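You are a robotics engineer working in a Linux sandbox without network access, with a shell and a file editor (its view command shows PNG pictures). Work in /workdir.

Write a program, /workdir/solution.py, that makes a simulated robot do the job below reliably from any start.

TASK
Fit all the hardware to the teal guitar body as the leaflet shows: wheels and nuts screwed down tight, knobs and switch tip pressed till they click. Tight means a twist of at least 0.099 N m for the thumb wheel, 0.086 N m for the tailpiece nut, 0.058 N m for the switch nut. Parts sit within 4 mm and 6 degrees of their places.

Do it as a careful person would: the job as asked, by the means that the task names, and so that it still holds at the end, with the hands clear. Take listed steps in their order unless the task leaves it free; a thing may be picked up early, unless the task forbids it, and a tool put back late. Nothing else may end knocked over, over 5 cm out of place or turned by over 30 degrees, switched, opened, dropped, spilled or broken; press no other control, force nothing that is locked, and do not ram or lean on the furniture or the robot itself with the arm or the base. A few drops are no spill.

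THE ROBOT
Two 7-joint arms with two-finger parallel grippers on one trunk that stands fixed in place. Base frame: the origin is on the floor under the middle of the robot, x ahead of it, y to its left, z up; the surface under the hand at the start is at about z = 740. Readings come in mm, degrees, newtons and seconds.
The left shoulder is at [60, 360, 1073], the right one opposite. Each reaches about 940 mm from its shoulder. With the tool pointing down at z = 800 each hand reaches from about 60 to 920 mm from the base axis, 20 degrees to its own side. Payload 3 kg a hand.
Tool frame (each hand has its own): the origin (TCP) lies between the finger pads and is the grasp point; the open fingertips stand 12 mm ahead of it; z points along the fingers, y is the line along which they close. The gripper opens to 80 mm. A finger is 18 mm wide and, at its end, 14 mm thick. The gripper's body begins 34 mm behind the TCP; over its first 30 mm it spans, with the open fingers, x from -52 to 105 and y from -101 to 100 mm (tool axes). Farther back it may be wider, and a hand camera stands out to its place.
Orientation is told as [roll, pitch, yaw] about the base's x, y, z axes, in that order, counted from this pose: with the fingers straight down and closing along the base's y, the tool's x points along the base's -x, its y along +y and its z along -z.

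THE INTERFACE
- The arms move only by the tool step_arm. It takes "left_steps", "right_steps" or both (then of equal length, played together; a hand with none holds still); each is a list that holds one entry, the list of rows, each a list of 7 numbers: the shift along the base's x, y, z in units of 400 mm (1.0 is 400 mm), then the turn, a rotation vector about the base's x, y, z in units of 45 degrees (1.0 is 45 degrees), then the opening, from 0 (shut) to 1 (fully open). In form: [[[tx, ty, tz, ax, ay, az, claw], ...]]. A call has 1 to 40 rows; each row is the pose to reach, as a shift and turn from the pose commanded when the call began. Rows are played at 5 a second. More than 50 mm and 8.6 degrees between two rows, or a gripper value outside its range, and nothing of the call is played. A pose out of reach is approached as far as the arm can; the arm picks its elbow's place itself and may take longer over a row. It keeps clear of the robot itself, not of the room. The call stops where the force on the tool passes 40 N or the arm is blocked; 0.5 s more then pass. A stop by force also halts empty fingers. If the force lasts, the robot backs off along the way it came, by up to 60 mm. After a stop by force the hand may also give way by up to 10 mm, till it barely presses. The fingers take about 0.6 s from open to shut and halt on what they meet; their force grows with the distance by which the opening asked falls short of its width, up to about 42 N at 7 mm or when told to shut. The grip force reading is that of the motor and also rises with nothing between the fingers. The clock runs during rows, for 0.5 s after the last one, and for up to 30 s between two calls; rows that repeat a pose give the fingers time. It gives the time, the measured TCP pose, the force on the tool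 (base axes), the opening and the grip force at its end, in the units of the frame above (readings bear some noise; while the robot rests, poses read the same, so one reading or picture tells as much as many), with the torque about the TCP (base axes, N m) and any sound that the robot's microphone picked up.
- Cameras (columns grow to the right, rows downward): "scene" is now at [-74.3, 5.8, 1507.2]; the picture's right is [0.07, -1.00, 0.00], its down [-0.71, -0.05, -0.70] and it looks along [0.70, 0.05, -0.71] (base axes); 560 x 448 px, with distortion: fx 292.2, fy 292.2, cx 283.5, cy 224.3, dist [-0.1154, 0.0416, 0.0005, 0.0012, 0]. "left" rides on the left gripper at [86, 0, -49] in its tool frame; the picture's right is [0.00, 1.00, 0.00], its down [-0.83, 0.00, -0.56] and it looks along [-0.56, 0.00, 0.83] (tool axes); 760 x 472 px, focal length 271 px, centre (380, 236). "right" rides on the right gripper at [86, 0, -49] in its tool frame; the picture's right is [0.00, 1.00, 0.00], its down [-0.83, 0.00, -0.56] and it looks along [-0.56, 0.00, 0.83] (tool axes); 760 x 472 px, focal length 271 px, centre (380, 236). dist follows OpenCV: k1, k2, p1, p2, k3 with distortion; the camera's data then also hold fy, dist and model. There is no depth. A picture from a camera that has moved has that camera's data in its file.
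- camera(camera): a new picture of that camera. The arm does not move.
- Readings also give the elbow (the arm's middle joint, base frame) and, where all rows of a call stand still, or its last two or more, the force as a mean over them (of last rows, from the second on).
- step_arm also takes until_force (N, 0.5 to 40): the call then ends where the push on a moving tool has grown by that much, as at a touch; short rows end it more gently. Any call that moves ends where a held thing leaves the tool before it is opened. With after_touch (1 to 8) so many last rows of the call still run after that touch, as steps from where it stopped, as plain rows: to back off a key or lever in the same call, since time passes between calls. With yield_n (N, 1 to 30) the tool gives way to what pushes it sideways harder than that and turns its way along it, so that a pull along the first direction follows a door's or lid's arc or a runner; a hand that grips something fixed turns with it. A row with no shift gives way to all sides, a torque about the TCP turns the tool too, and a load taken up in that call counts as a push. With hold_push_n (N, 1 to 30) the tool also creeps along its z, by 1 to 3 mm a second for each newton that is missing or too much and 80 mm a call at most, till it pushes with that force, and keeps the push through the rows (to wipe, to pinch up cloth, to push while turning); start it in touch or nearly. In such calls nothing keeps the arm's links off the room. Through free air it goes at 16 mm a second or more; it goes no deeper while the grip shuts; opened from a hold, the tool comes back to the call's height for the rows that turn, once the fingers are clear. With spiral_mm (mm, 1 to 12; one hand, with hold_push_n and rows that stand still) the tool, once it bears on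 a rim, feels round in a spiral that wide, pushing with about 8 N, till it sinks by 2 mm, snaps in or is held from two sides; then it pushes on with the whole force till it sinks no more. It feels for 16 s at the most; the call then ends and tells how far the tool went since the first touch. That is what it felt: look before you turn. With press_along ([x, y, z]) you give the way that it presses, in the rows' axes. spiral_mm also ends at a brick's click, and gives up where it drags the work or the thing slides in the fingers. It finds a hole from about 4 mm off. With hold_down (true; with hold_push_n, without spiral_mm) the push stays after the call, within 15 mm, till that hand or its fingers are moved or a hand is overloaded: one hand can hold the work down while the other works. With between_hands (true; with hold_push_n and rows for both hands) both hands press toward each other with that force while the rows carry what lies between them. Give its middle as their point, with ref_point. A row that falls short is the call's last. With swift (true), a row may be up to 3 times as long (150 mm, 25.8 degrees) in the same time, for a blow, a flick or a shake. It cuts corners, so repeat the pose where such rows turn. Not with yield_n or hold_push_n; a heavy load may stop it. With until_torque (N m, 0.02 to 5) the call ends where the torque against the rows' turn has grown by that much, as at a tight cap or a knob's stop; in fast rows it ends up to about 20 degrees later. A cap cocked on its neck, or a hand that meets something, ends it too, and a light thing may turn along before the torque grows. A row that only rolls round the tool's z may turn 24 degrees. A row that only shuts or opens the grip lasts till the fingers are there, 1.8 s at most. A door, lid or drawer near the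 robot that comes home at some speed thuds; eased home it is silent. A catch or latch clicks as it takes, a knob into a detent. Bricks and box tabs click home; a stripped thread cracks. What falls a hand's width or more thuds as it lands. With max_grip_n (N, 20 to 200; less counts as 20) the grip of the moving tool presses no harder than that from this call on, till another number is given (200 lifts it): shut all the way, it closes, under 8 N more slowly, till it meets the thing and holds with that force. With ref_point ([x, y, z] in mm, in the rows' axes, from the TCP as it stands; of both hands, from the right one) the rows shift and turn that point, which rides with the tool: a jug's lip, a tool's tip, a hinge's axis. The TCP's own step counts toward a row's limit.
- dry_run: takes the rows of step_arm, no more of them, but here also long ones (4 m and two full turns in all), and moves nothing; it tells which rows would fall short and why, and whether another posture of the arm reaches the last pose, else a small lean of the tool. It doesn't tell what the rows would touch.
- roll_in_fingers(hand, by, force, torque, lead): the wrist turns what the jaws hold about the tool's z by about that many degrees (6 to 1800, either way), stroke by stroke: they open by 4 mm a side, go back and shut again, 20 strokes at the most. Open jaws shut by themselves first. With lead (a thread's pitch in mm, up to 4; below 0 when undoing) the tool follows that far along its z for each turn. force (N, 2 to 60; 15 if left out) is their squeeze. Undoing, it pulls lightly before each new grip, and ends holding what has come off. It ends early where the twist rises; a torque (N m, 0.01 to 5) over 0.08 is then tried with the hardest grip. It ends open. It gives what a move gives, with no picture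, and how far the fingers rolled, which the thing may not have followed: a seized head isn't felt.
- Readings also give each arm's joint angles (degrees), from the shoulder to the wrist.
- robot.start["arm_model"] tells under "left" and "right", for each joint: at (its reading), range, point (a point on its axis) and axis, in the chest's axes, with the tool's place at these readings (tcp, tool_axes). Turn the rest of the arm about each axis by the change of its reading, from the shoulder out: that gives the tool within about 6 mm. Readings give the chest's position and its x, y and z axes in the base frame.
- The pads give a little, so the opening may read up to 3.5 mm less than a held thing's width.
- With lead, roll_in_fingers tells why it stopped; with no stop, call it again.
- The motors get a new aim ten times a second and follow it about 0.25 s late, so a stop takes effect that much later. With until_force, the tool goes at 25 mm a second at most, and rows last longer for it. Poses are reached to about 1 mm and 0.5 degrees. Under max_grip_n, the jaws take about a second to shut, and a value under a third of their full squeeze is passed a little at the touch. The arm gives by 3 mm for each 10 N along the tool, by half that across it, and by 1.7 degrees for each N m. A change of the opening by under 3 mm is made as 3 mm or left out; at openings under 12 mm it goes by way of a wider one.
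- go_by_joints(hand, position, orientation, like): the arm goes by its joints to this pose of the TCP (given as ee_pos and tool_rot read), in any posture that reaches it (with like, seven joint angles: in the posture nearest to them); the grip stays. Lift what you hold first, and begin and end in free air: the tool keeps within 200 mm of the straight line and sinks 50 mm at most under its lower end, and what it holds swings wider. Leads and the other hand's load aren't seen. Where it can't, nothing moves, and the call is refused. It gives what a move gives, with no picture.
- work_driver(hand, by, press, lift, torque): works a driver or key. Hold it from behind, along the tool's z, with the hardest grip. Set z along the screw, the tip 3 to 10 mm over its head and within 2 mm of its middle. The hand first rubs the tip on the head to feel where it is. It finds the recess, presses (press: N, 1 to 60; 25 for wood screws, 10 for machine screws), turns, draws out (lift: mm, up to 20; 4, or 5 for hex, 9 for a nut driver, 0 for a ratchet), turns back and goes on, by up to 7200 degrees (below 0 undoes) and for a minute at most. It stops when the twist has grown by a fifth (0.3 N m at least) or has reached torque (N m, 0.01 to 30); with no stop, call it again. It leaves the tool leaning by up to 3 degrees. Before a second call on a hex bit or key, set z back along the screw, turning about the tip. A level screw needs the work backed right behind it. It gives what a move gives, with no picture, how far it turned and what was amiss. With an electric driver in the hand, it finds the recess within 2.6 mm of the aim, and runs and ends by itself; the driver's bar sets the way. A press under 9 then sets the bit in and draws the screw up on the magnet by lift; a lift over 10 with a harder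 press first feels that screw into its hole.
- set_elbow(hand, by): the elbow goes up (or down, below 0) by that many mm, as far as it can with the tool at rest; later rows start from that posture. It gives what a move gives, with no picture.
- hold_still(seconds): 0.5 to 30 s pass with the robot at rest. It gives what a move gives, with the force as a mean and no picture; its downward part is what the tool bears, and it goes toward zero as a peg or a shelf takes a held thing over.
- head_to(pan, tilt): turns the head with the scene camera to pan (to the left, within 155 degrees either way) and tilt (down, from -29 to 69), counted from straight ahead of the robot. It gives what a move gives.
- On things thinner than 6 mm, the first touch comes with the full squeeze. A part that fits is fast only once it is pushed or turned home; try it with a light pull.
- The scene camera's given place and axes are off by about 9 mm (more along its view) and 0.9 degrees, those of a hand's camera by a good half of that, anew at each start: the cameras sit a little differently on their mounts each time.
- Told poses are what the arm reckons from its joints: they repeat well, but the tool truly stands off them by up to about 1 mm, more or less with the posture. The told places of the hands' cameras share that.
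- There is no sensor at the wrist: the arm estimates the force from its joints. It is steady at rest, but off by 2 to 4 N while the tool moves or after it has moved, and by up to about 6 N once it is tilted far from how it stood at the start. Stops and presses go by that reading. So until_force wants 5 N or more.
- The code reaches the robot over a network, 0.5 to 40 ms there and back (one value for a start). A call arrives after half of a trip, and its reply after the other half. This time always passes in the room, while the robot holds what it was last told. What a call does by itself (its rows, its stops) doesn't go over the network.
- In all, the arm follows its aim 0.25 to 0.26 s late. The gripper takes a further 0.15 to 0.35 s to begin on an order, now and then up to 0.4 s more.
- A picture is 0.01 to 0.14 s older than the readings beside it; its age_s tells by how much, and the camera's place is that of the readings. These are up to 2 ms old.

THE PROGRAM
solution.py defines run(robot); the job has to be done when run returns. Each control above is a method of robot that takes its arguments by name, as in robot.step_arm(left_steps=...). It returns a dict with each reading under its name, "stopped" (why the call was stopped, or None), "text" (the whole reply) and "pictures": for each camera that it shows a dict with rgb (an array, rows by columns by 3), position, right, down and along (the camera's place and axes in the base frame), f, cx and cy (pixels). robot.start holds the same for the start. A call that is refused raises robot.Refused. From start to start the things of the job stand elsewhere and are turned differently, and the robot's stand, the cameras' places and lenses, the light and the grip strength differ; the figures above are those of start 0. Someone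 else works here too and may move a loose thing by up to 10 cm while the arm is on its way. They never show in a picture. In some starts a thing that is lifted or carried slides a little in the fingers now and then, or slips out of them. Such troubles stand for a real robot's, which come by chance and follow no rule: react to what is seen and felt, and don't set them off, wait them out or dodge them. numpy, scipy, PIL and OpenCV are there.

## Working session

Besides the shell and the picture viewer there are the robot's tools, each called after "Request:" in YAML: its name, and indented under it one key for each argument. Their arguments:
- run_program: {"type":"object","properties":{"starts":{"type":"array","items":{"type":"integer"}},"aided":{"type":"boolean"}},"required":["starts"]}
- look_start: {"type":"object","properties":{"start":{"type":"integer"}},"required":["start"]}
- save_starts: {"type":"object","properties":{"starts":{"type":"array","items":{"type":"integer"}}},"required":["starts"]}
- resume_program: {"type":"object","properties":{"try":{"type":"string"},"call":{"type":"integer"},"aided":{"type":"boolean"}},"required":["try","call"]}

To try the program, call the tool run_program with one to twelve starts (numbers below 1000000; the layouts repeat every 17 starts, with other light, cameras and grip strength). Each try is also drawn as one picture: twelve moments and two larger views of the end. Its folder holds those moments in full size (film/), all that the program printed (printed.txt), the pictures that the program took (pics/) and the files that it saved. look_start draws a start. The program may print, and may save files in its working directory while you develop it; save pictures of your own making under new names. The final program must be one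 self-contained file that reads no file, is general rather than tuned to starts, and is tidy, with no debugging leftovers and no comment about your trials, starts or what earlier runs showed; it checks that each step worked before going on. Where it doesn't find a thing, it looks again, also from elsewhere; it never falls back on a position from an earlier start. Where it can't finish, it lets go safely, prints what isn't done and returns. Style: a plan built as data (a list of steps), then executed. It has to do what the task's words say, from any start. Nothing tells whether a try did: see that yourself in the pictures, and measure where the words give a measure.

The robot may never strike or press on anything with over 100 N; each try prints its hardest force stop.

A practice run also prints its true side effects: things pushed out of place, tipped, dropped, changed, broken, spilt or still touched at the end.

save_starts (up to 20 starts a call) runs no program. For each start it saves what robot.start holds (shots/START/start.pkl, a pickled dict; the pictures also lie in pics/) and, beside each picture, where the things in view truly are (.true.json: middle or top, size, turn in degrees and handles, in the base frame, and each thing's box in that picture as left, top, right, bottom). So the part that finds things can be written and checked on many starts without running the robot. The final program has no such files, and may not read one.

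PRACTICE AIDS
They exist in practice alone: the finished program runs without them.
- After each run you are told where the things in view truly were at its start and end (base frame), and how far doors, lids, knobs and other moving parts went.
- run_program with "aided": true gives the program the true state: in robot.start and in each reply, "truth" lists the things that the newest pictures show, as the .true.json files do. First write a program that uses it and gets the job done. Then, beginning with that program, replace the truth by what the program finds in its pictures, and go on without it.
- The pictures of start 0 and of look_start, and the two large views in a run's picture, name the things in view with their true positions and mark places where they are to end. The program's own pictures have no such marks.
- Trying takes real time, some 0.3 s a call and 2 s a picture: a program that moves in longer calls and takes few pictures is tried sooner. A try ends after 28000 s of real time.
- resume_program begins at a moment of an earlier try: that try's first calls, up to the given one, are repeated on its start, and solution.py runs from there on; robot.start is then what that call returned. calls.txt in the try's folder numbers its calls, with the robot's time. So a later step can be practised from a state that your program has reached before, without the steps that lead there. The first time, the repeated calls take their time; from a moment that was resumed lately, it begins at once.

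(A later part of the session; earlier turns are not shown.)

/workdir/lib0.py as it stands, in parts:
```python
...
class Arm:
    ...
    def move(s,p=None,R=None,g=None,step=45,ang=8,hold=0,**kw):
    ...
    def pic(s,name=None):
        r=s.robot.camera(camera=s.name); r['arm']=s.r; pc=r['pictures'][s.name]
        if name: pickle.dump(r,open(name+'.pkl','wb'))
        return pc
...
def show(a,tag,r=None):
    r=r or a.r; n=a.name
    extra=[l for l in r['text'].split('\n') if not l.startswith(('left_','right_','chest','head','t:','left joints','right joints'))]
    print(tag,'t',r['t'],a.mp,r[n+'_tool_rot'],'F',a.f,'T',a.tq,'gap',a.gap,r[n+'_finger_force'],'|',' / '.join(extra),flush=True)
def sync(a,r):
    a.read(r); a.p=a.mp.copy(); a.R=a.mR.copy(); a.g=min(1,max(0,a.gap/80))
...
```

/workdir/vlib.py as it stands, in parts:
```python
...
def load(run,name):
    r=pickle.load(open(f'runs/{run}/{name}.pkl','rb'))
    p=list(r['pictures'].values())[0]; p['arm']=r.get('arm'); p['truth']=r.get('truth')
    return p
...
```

Request:
resume_program:
  try: "007_start2"
  call: 15
  aided: true

```text
start 2: the program ran to its end; ended at 177 s after 12 calls; force stops 0; side effects: none; picture: runs/008_start2/film.png
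truly, at the start (base frame, mm): guitar body middle [459.0, -15.0, 775.0], turned -90.0 degrees; gold pickup middle [410.0, 268.0, 755.0], turned 178.0 degrees; pickup ring middle [497.0, 422.0, 744.0], turned -26.0 degrees; black pickup middle [352.0, 410.0, 755.0], turned 42.0 degrees; pickup ring middle [635.0, 397.0, 744.0], turned -161.0 degrees; guitar bridge middle [739.0, 208.0, 747.0], turned -18.0 degrees; tailpiece middle [589.0, 280.0, 746.0], turned 129.0 degrees; switch ring middle [383.0, -282.0, 759.0], turned -66.0 degrees; thumb wheel middle [279.0, -95.0, 744.0], turned -26.0 degrees; tailpiece nut middle [519.0, -340.0, 745.0], turned -180.0 degrees; thumb wheel middle [577.0, -327.0, 744.0], turned 6.0 degrees; tailpiece nut middle [389.0, -339.0, 745.0], turned -11.0 degrees; cream knob middle [447.0, -462.0, 748.0], turned 131.0 degrees; cream knob middle [450.0, -273.0, 748.0], turned -87.0 degrees; black knob middle [470.0, -337.0, 748.0], turned 56.0 degrees; black knob middle [456.0, -391.0, 748.0], turned -22.0 degrees
truly, at the end (base frame, mm): guitar body middle [458.0, -15.0, 775.0], turned -90.0 degrees; gold pickup middle [410.0, 268.0, 755.0], turned 178.0 degrees; pickup ring middle [497.0, 422.0, 744.0], turned -26.0 degrees; black pickup middle [352.0, 410.0, 755.0], turned 42.0 degrees; pickup ring middle [635.0, 397.0, 744.0], turned -161.0 degrees; guitar bridge middle [739.0, 208.0, 747.0], turned -18.0 degrees; tailpiece middle [589.0, 280.0, 746.0], turned 129.0 degrees; switch ring middle [383.0, -282.0, 759.0], turned -66.0 degrees; thumb wheel middle [279.0, -95.0, 744.0], turned -26.0 degrees; tailpiece nut middle [519.0, -340.0, 745.0], turned -180.0 degrees; thumb wheel middle [422.0, 44.0, 789.0], turned 14.0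 degrees; tailpiece nut middle [389.0, -339.0, 745.0], turned -11.0 degrees; cream knob middle [447.0, -462.0, 748.0], turned 131.0 degrees; cream knob middle [450.0, -273.0, 748.0], turned -87.0 degrees; black knob middle [470.0, -337.0, 748.0], turned 56.0 degrees; black knob middle [456.0, -391.0, 748.0], turned -22.0 degrees
hover t 17.8 [423.1  45.7 821.8] [0.0, 0.0, 0.1] F [-0.7 -3.2  1.3] T [ 0.31 -0.08  0.14] gap 20.8 45.0 | 
spiral t 21.2 [422.3  44.2 802. ] [-0.1, -0.1, 0.1] F [-0.7 -1.5  2.2] T [ 0.22 -0.03  0.04] gap 20.8 45.6 | the right tool went since the first touch: [-0.8, -1.4, -18.9] / stopped in row 11 (right hand): it sank and bears again, or is held from two sides; the commanded pose is now the measured one
['stopped', 'text', 't', 'the right tool went since the first touch', 'chest position', 'chest axes', 'head pan, tilt', 'stopped in row 11 (right hand)', 'truth', 'pictures']
touch t 22.3 [422.2  44.2 802. ] [-0.2, -0.1, 0.1] F [-0.9 -1.4  2.1] T [ 0.12 -0.07  0.04] gap 20.8 45.5 | stopped in row 3 (right hand): the force on the tool changed by as much as was asked; the commanded pose now lies on the row's line, as far along as the tool got
roll t 73.1 [422.   44.3 800.4] [-0.3, 0.3, -0.2] F [-1.  -1.6  2.8] T [ 0.14 -0.09  0.08] gap 33.8 0.1 | fingers rolled: 720.0 / strokes: 6
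    [('thumb wheel', [279.0, -95.0, 744.0], -26.0, 0), ('thumb wheel', [422.0, 44.0, 792.0], 15.0, 0)]
roll t 124.7 [422.   44.3 799.1] [-0.3, 0.4, -1.1] F [-0.8 -1.1  0.4] T [ 0.11 -0.04 -0.02] gap 33.0 0.2 | fingers rolled: 720.0 / strokes: 6
    [('thumb wheel', [279.0, -95.0, 744.0], -26.0, 0), ('thumb wheel', [422.0, 44.0, 791.0], 14.0, 0)]
roll t 175.4 [421.6  44.3 797.8] [-0.9, 0.5, -1.6] F [ 0.6 -0.8  0.8] T [ 0.1   0.05 -0.07] gap 33.0 0.1 | fingers rolled: 720.0 / strokes: 6
    [('thumb wheel', [279.0, -95.0, 744.0], -26.0, 0), ('thumb wheel', [422.0, 44.0, 789.0], 14.0, 0)]
```

```bash
cd /workdir; cut -c1-60 runs/008_start2/calls.txt | tail -14; cat > ex4.py <<'E'
def tr(pc,r,names):
    print('   ',[(t['name'],t['centre'],t['yaw'],t['tilt']) for t in r['truth'] if t['name'] in names])
def run(robot):
    A=Arm(robot,'right'); sync(A,robot.start)
    for tq in (0.15,0.15,0.25,0.4,0.7):
        t0=time.time()
        r=robot.roll_in_fingers(hand='right',by=720,lead=0.8,torque=tq); sync(A,r); show(A,'roll %.2f %.0fs'%(tq,time.time()-t0)); tr(0,robot.camera(camera='right'),['thumb wheel','guitar body'])
    A.move(A.p+[0,0,30],g=0.5); A.pic('e')
E
cat lib0.py ex4.py > solution.py
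```

```text
14 15.8 s step_arm
15 16.9 s step_arm
16 17.8 s step_arm
17 21.2 s step_arm
18 22.3 s step_arm
19 22.3 s camera
20 73.1 s roll_in_fingers
21 73.1 s camera
22 124.7 s roll_in_fingers
23 124.7 s camera
24 175.4 s roll_in_fingers
25 175.4 s camera
26 176.7 s step_arm
27 176.7 s camera
```

Request:
resume_program:
  try: "008_start2"
  call: 24
  aided: true

```text
start 2: the program ran to its end; ended at 368 s after 12 calls; force stops 0; side effects: none; picture: runs/009_start2/film.png
truly, at the start (base frame, mm): guitar body middle [459.0, -15.0, 775.0], turned -90.0 degrees; gold pickup middle [410.0, 268.0, 755.0], turned 178.0 degrees; pickup ring middle [497.0, 422.0, 744.0], turned -26.0 degrees; black pickup middle [352.0, 410.0, 755.0], turned 42.0 degrees; pickup ring middle [635.0, 397.0, 744.0], turned -161.0 degrees; guitar bridge middle [739.0, 208.0, 747.0], turned -18.0 degrees; tailpiece middle [589.0, 280.0, 746.0], turned 129.0 degrees; switch ring middle [383.0, -282.0, 759.0], turned -66.0 degrees; thumb wheel middle [279.0, -95.0, 744.0], turned -26.0 degrees; tailpiece nut middle [519.0, -340.0, 745.0], turned -180.0 degrees; thumb wheel middle [577.0, -327.0, 744.0], turned 6.0 degrees; tailpiece nut middle [389.0, -339.0, 745.0], turned -11.0 degrees; cream knob middle [447.0, -462.0, 748.0], turned 131.0 degrees; cream knob middle [450.0, -273.0, 748.0], turned -87.0 degrees; black knob middle [470.0, -337.0, 748.0], turned 56.0 degrees; black knob middle [456.0, -391.0, 748.0], turned -22.0 degrees
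truly, at the end (base frame, mm): guitar body middle [458.0, -16.0, 775.0], turned -90.0 degrees; gold pickup middle [410.0, 268.0, 755.0], turned 178.0 degrees; pickup ring middle [497.0, 422.0, 744.0], turned -26.0 degrees; black pickup middle [352.0, 410.0, 755.0], turned 42.0 degrees; pickup ring middle [635.0, 397.0, 744.0], turned -161.0 degrees; guitar bridge middle [739.0, 208.0, 747.0], turned -18.0 degrees; tailpiece middle [589.0, 280.0, 746.0], turned 129.0 degrees; switch ring middle [383.0, -282.0, 759.0], turned -66.0 degrees; thumb wheel middle [279.0, -95.0, 744.0], turned -26.0 degrees; tailpiece nut middle [519.0, -340.0, 745.0], turned -180.0 degrees; thumb wheel middle [422.0, 44.0, 789.0], turned 7.0 degrees; tailpiece nut middle [389.0, -339.0, 745.0], turned -11.0 degrees; cream knob middle [450.0, -273.0, 748.0], turned -87.0 degrees; black knob middle [470.0, -337.0, 748.0], turned 56.0 degrees; black knob middle [456.0, -391.0, 748.0], turned -22.0 degrees; switch tip middle [299.0, -329.0, 746.0], turned -102.0 degrees
roll 0.15 35s t 187.9 [422.   44.1 797.8] [-0.5, 0.1, -11.3] F [-1.9 -1.4  1.2] T [ 0.22 -0.09 -0.02] gap 33.0 0.0 | fingers rolled: 2.0 / strokes: 2 / stopped: the twist at the wrist rose to the torque asked for
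    [('guitar body', [458.0, -15.0, 775.0], -90.0, 0), ('thumb wheel', [279.0, -95.0, 744.0], -26.0, 0), ('thumb wheel', [422.0, 44.0, 789.0], 7.0, 0)]
roll 0.15 61s t 212.3 [421.7  44.4 798.2] [0.3, 0.2, 103.6] F [ 0.4 -1.6  1. ] T [ 0.17  0.06 -0.03] gap 33.3 0.2 | fingers rolled: 64.0 / strokes: 3 / stopped: the twist at the wrist rose to the torque asked for
    [('guitar body', [458.0, -15.0, 775.0], -90.0, 0), ('thumb wheel', [279.0, -95.0, 744.0], -26.0, 0), ('thumb wheel', [422.0, 44.0, 789.0], 7.0, 0)]
roll 0.25 120s t 267.4 [421.7  44.2 797.9] [-0.6, 0.0, -40.7] F [-1.6 -1.4  0.5] T [ 0.11 -0.17 -0.05] gap 33.8 0.0 | fingers rolled: 681.0 / strokes: 6 / stopped: the twist at the wrist rose to the torque asked for
    [('guitar body', [458.0, -15.0, 775.0], -90.0, 0), ('thumb wheel', [279.0, -95.0, 744.0], -26.0, 0), ('thumb wheel', [422.0, 44.0, 789.0], 7.0, 0)]
roll 0.40 97s t 304.7 [421.6  43.9 798.1] [0.0, 0.1, -11.6] F [ 1.3 -0.6  0.9] T [0.08 0.12 0.16] gap 33.5 0.1 | fingers rolled: 159.0 / strokes: 5 / stopped: the twist at the wrist rose to the torque asked for
    [('guitar body', [458.0, -16.0, 775.0], -90.0, 0), ('thumb wheel', [279.0, -95.0, 744.0], -26.0, 0), ('thumb wheel', [422.0, 44.0, 789.0], 7.0, 0)]
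roll 0.70 173s t 366.4 [421.8  42.9 799.4] [0.0, -0.7, -92.5] F [-0.2  0.6 -0.6] T [0.03 0.03 0.09] gap 33.5 0.0 | fingers rolled: 620.0 / strokes: 8
    [('guitar body', [458.0, -16.0, 775.0], -90.0, 0), ('thumb wheel', [279.0, -95.0, 744.0], -26.0, 0), ('thumb wheel', [422.0, 44.0, 789.0], 7.0, 0)]
```

```bash
cd /workdir; cat > lib1.py <<'E'
import numpy as np, cv2, pickle, time
from scipy.spatial.transform import Rotation as Rot
R0=np.diag([-1.,1.,-1.])
def rot_of(rpy): return Rot.from_euler('xyz',rpy,degrees=True).as_matrix()@R0
def YP(yaw,pitch=0): return rot_of([0,pitch,yaw])
CAM_P=np.array([86.,0,-49]); CAM_A=np.array([-0.5628,0,0.8266])
class Hand:
    def __init__(s,robot,name,r=None):
        s.robot=robot; s.name=name; s.read(r or robot.start); s.sync(); s.g=min(1,s.gap/80) if r is None and s.r[name+'_finger_force']<10 else 0
    def read(s,r):
        s.r=r; n=s.name; s.rpy=r[n+'_tool_rot']; s.q=r[n+'_joint angles']
        s.mp=np.array(r[n+'_ee_pos'],float); s.mR=rot_of(s.rpy); s.gap=r[n+'_finger_gap']; s.f=np.array(r[n+'_ft_force']); s.tq=np.array(r[n+'_ft_torque'])
    def sync(s):
        s.p=s.mp.copy(); s.pitch=s.rpy[1]; sh=360 if s.name=='left' else -360; sg=-1 if s.name=='left' else 1
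        phi=np.degrees(np.arctan2(s.p[1]-sh,s.p[0]-60))+45*sg
        s.yaw=(s.rpy[2]-phi+180)%360-180+phi; s.R=s.mR.copy()
    def path(s,p=None,yaw=None,pitch=None,g=None,step=45,ang=8,hold=0,frm=None):
        p0,y0,t0,g0=frm or (s.p,s.yaw,s.pitch,s.g)
        p=p0 if p is None else np.array(p,float); yaw=y0 if yaw is None else yaw; pitch=t0 if pitch is None else pitch; g=g0 if g is None else g
        n=max(1,int(np.ceil(max(np.linalg.norm(p-p0)/step,np.hypot(yaw-y0,pitch-t0)/ang))))
        w=[(p0+(p-p0)*i/n,y0+(yaw-y0)*i/n,t0+(pitch-t0)*i/n,g) for i in range(1,n+1)]
        return w+[w[-1]]*hold
    def move(s,p=None,yaw=None,pitch=None,g=None,step=45,ang=8,hold=0,**kw):
        return play({s:s.path(p,yaw,pitch,g,step,ang,hold)},**kw)
    def pic(s,name=None):
        r=s.robot.camera(camera=s.name); r['arm']=s.r
        if name: pickle.dump(r,open(name+'.pkl','wb'))
        return r
def play(paths,**kw):
    n=max(len(w) for w in paths.values()); robot=next(iter(paths)).robot
    paths={h:w+[w[-1]]*(n-len(w)) for h,w in paths.items()}
    for i in range(0,n,40):
        steps={h.name+'_steps':[[[float(x) for x in np.r_[(p-h.p)/400,Rot.from_matrix(YP(y,t)@h.R.T).as_rotvec(degrees=True)/45,g]] for p,y,t,g in w[i:i+40]]] for h,w in paths.items()}
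        r=robot.step_arm(**steps,**kw)
        for h,w in paths.items():
            h.read(r); h.p,h.yaw,h.pitch,h.g=w[i:i+40][-1]; h.R=YP(h.yaw,h.pitch)
            if r['stopped'] or 'hold_push_n' in kw: h.sync()
        if r['stopped']: break
    return r
def show(a,tag,r=None):
    r=r or a.r; n=a.name
    extra=[l for l in r['text'].split('\n') if not l.startswith(('left_','right_','chest','head','t:','left joints','right joints'))]
    print(tag,'t',r['t'],a.mp,r[n+'_tool_rot'],'F',a.f,'T',a.tq,'gap',a.gap,r[n+'_finger_force'],'|',' / '.join(extra)[:200],flush=True)
def camat(cam,yaw,pitch): return np.array(cam,float)-YP(yaw,pitch)@CAM_P
def truth(r,name): return [(t['centre'],t['yaw'],t['tilt']) for t in r['truth'] if t['name']==name]
E
cat > ex5.py <<'E'
def run(robot):
    t0=time.time()
    L=Hand(robot,'left'); R=Hand(robot,'right')
    gx,gy=truth(robot.start,'guitar body')[0][0][:2]
    def both(l,r,name):
        x=play({L:L.path(*l,hold=1),R:R.path(*r,hold=1)})
        if x['stopped']: print(name,x['stopped'])
        L.pic(name+'L'); R.pic(name+'R')
    both((camat([gx-75,gy+400,1070],0,20),0,20),(camat([gx-75,gy-300,1070],0,20),0,20),'A')
    pickle.dump(robot.camera(camera='scene'),open('S.pkl','wb'))
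    both((camat([gx+75,gy+380,1020],0,0),0,0),(camat([gx+75,gy-320,1020],0,0),0,0),'B')
    for h,o,sg in ((R,L,1),(L,R,-1)):
        for k,(yaw,g) in enumerate(((0,1),(90*sg,0.3))):
            c=np.array([gx,gy,782])+np.array([-85*np.cos(np.radians(yaw)),-85*np.sin(np.radians(yaw)),190])
            P={h:h.path(camat(c,yaw,0),yaw,0,g,hold=2)}
            if k==0: P[o]=o.path([400,420*sg,1000],0,0,1)
            x=play(P); h.pic(f'C{k}'+h.name[0].upper())
            if x['stopped']: print(k,x['stopped'])
        if h is R: R.move([400,-420,1000],0,0,1)
    print(time.time()-t0,t0)
E
cat lib1.py ex5.py > solution.py
```

```text
(no output)
```

Request:
run_program:
  starts: [0,1,5,8]
  aided: true

```text
start 0: the program ran to its end; ended at 19 s after 16 calls; force stops 0; side effects: none; picture: runs/010_start0/film.png
truly, at the start (base frame, mm): guitar body middle [620.0, 81.0, 775.0], turned 90.0 degrees; gold pickup middle [765.0, 524.0, 755.0], turned -18.0 degrees; pickup ring middle [745.0, 356.0, 744.0], turned 104.0 degrees; black pickup middle [929.0, 378.0, 755.0], turned 4.0 degrees; pickup ring middle [559.0, 343.0, 744.0], turned 142.0 degrees; guitar bridge middle [845.0, 345.0, 747.0], turned -7.0 degrees; tailpiece middle [636.0, 486.0, 746.0], turned 162.0 degrees; switch ring middle [638.0, -309.0, 759.0], turned -78.0 degrees; thumb wheel middle [545.0, -201.0, 744.0], turned 77.0 degrees; tailpiece nut middle [688.0, -189.0, 745.0], turned -15.0 degrees; thumb wheel middle [819.0, -275.0, 744.0], turned 132.0 degrees; tailpiece nut middle [704.0, -250.0, 745.0], turned 51.0 degrees; cream knob middle [615.0, -177.0, 748.0], turned 106.0 degrees; cream knob middle [490.0, -150.0, 748.0], turned -121.0 degrees; black knob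 middle [491.0, -362.0, 748.0], turned 21.0 degrees; black knob middle [781.0, -217.0, 748.0], turned 64.0 degrees
truly, at the end (base frame, mm): guitar body middle [620.0, 81.0, 775.0], turned 90.0 degrees; gold pickup middle [765.0, 524.0, 755.0], turned -18.0 degrees; pickup ring middle [745.0, 356.0, 744.0], turned 104.0 degrees; black pickup middle [929.0, 378.0, 755.0], turned 4.0 degrees; pickup ring middle [559.0, 343.0, 744.0], turned 142.0 degrees; guitar bridge middle [845.0, 345.0, 747.0], turned -7.0 degrees; tailpiece middle [636.0, 486.0, 746.0], turned 162.0 degrees; switch ring middle [638.0, -309.0, 759.0], turned -78.0 degrees; thumb wheel middle [545.0, -201.0, 744.0], turned 77.0 degrees; tailpiece nut middle [688.0, -189.0, 745.0], turned -15.0 degrees; thumb wheel middle [819.0, -275.0, 744.0], turned 132.0 degrees; tailpiece nut middle [704.0, -250.0, 745.0], turned 51.0 degrees; cream knob middle [615.0, -177.0, 748.0], turned 106.0 degrees; cream knob middle [490.0, -150.0, 748.0], turned -121.0 degrees; black knob middle [491.0, -362.0, 748.0], turned 21.0 degrees; black knob middle [781.0, -217.0, 748.0], turned 64.0 degrees
38.41861033439636 1798441725.9720223

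start 1: the program ran to its end; ended at 20 s after 16 calls; force stops 0; side effects: none; picture: runs/010_start1/film.png
truly, at the start (base frame, mm): guitar body middle [653.0, 75.0, 775.0], turned -87.0 degrees; gold pickup middle [535.0, 333.0, 755.0], turned -172.0 degrees; pickup ring middle [634.0, 384.0, 744.0], turned 140.0 degrees; black pickup middle [684.0, 542.0, 755.0], turned -55.0 degrees; pickup ring middle [727.0, 438.0, 744.0], turned -4.0 degrees; guitar bridge middle [834.0, 491.0, 747.0], turned -142.0 degrees; tailpiece middle [926.0, 437.0, 746.0], turned -7.0 degrees; switch ring middle [595.0, -329.0, 759.0], turned -119.0 degrees; thumb wheel middle [655.0, -215.0, 744.0], turned -124.0 degrees; tailpiece nut middle [694.0, -296.0, 745.0], turned 150.0 degrees; thumb wheel middle [685.0, -168.0, 744.0], turned -98.0 degrees; tailpiece nut middle [508.0, -284.0, 745.0], turned 171.0 degrees; cream knob middle [751.0, -278.0, 748.0], turned -29.0 degrees; cream knob middle [901.0, -244.0, 748.0], turned -82.0 degrees; black knob middle [799.0, -271.0, 748.0], turned 4.0 degrees; black knob middle [567.0, -192.0, 748.0], turned 171.0 degrees
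truly, at the end (base frame, mm): guitar body middle [653.0, 75.0, 775.0], turned -87.0 degrees; gold pickup middle [535.0, 333.0, 755.0], turned -172.0 degrees; pickup ring middle [634.0, 384.0, 744.0], turned 140.0 degrees; black pickup middle [684.0, 542.0, 755.0], turned -55.0 degrees; pickup ring middle [727.0, 438.0, 744.0], turned -4.0 degrees; guitar bridge middle [834.0, 491.0, 747.0], turned -142.0 degrees; tailpiece middle [926.0, 437.0, 746.0], turned -7.0 degrees; switch ring middle [595.0, -329.0, 759.0], turned -119.0 degrees; thumb wheel middle [655.0, -215.0, 744.0], turned -124.0 degrees; tailpiece nut middle [694.0, -296.0, 745.0], turned 150.0 degrees; thumb wheel middle [685.0, -168.0, 744.0], turned -98.0 degrees; tailpiece nut middle [508.0, -284.0, 745.0], turned 171.0 degrees; cream knob middle [751.0, -278.0, 748.0], turned -29.0 degrees; cream knob middle [901.0, -244.0, 748.0], turned -82.0 degrees; black knob middle [799.0, -271.0, 748.0], turned 4.0 degrees; black knob middle [567.0, -192.0, 748.0], turned 171.0 degrees
39.512693643569946 1798441727.49107

start 5: the program ran to its end; ended at 20 s after 16 calls; force stops 0; side effects: none; picture: runs/010_start5/film.png
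truly, at the start (base frame, mm): guitar body middle [462.0, -63.0, 775.0], turned -88.0 degrees; gold pickup middle [326.0, 305.0, 755.0], turned -27.0 degrees; pickup ring middle [580.0, 403.0, 744.0], turned -11.0 degrees; black pickup middle [415.0, 202.0, 755.0], turned -1.0 degrees; pickup ring middle [464.0, 321.0, 744.0], turned 92.0 degrees; guitar bridge middle [679.0, 197.0, 747.0], turned 144.0 degrees; tailpiece middle [602.0, 222.0, 746.0], turned 1.0 degrees; switch ring middle [359.0, -366.0, 759.0], turned -112.0 degrees; thumb wheel middle [279.0, -168.0, 744.0], turned -179.0 degrees; tailpiece nut middle [498.0, -309.0, 745.0], turned -37.0 degrees; thumb wheel middle [505.0, -401.0, 744.0], turned -144.0 degrees; tailpiece nut middle [456.0, -372.0, 745.0], turned 156.0 degrees; cream knob middle [295.0, -384.0, 748.0], turned -135.0 degrees; cream knob middle [711.0, -509.0, 748.0], turned 102.0 degrees; black knob middle [624.0, -503.0, 748.0], turned 160.0 degrees; black knob middle [397.0, -300.0, 748.0], turned -57.0 degrees
truly, at the end (base frame, mm): guitar body middle [462.0, -63.0, 775.0], turned -88.0 degrees; gold pickup middle [326.0, 305.0, 755.0], turned -27.0 degrees; pickup ring middle [580.0, 403.0, 744.0], turned -11.0 degrees; black pickup middle [415.0, 202.0, 755.0], turned -1.0 degrees; pickup ring middle [464.0, 321.0, 744.0], turned 92.0 degrees; guitar bridge middle [679.0, 197.0, 747.0], turned 144.0 degrees; tailpiece middle [602.0, 222.0, 746.0], turned 1.0 degrees; switch ring middle [359.0, -366.0, 759.0], turned -112.0 degrees; thumb wheel middle [279.0, -168.0, 744.0], turned -179.0 degrees; tailpiece nut middle [498.0, -309.0, 745.0], turned -37.0 degrees; thumb wheel middle [505.0, -401.0, 744.0], turned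 -144.0 degrees; tailpiece nut middle [456.0, -372.0, 745.0], turned 156.0 degrees; cream knob middle [295.0, -384.0, 748.0], turned -135.0 degrees; cream knob middle [711.0, -509.0, 748.0], turned 102.0 degrees; black knob middle [624.0, -503.0, 748.0], turned 160.0 degrees; black knob middle [397.0, -300.0, 748.0], turned -57.0 degrees
39.00710916519165 1798441727.5844052

start 8: the program ran to its end; ended at 20 s after 16 calls; force stops 0; side effects: none; picture: runs/010_start8/film.png
truly, at the start (base frame, mm): guitar body middle [439.0, -26.0, 775.0], turned -92.0 degrees; gold pickup middle [748.0, 284.0, 755.0], turned 106.0 degrees; pickup ring middle [710.0, 172.0, 744.0], turned -54.0 degrees; black pickup middle [319.0, 340.0, 755.0], turned -170.0 degrees; pickup ring middle [388.0, 230.0, 744.0], turned -81.0 degrees; guitar bridge middle [502.0, 226.0, 747.0], turned -86.0 degrees; tailpiece middle [593.0, 247.0, 746.0], turned -179.0 degrees; switch ring middle [382.0, -470.0, 759.0], turned -88.0 degrees; thumb wheel middle [344.0, -278.0, 744.0], turned -70.0 degrees; tailpiece nut middle [639.0, -408.0, 745.0], turned -68.0 degrees; thumb wheel middle [584.0, -473.0, 744.0], turned -122.0 degrees; tailpiece nut middle [368.0, -371.0, 745.0], turned -164.0 degrees; cream knob middle [447.0, -460.0, 748.0], turned -141.0 degrees; cream knob middle [649.0, -477.0, 748.0], turned 84.0 degrees; black knob middle [560.0, -290.0, 748.0], turned -83.0 degrees; black knob middle [507.0, -480.0, 748.0], turned -174.0 degrees
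truly, at the end (base frame, mm): guitar body middle [439.0, -26.0, 775.0], turned -92.0 degrees; gold pickup middle [748.0, 284.0, 755.0], turned 106.0 degrees; pickup ring middle [710.0, 172.0, 744.0], turned -54.0 degrees; black pickup middle [319.0, 340.0, 755.0], turned -170.0 degrees; pickup ring middle [388.0, 230.0, 744.0], turned -81.0 degrees; guitar bridge middle [502.0, 226.0, 747.0], turned -86.0 degrees; tailpiece middle [593.0, 247.0, 746.0], turned -179.0 degrees; switch ring middle [382.0, -470.0, 759.0], turned -88.0 degrees; thumb wheel middle [344.0, -278.0, 744.0], turned -70.0 degrees; tailpiece nut middle [639.0, -408.0, 745.0], turned -68.0 degrees; thumb wheel middle [584.0, -473.0, 744.0], turned -122.0 degrees; tailpiece nut middle [368.0, -371.0, 745.0], turned -164.0 degrees; cream knob middle [447.0, -460.0, 748.0], turned -141.0 degrees; cream knob middle [649.0, -477.0, 748.0], turned 84.0 degrees; black knob middle [560.0, -290.0, 748.0], turned -83.0 degrees; black knob middle [507.0, -480.0, 748.0], turned -174.0 degrees
40.02217936515808 1798441727.4123883
```

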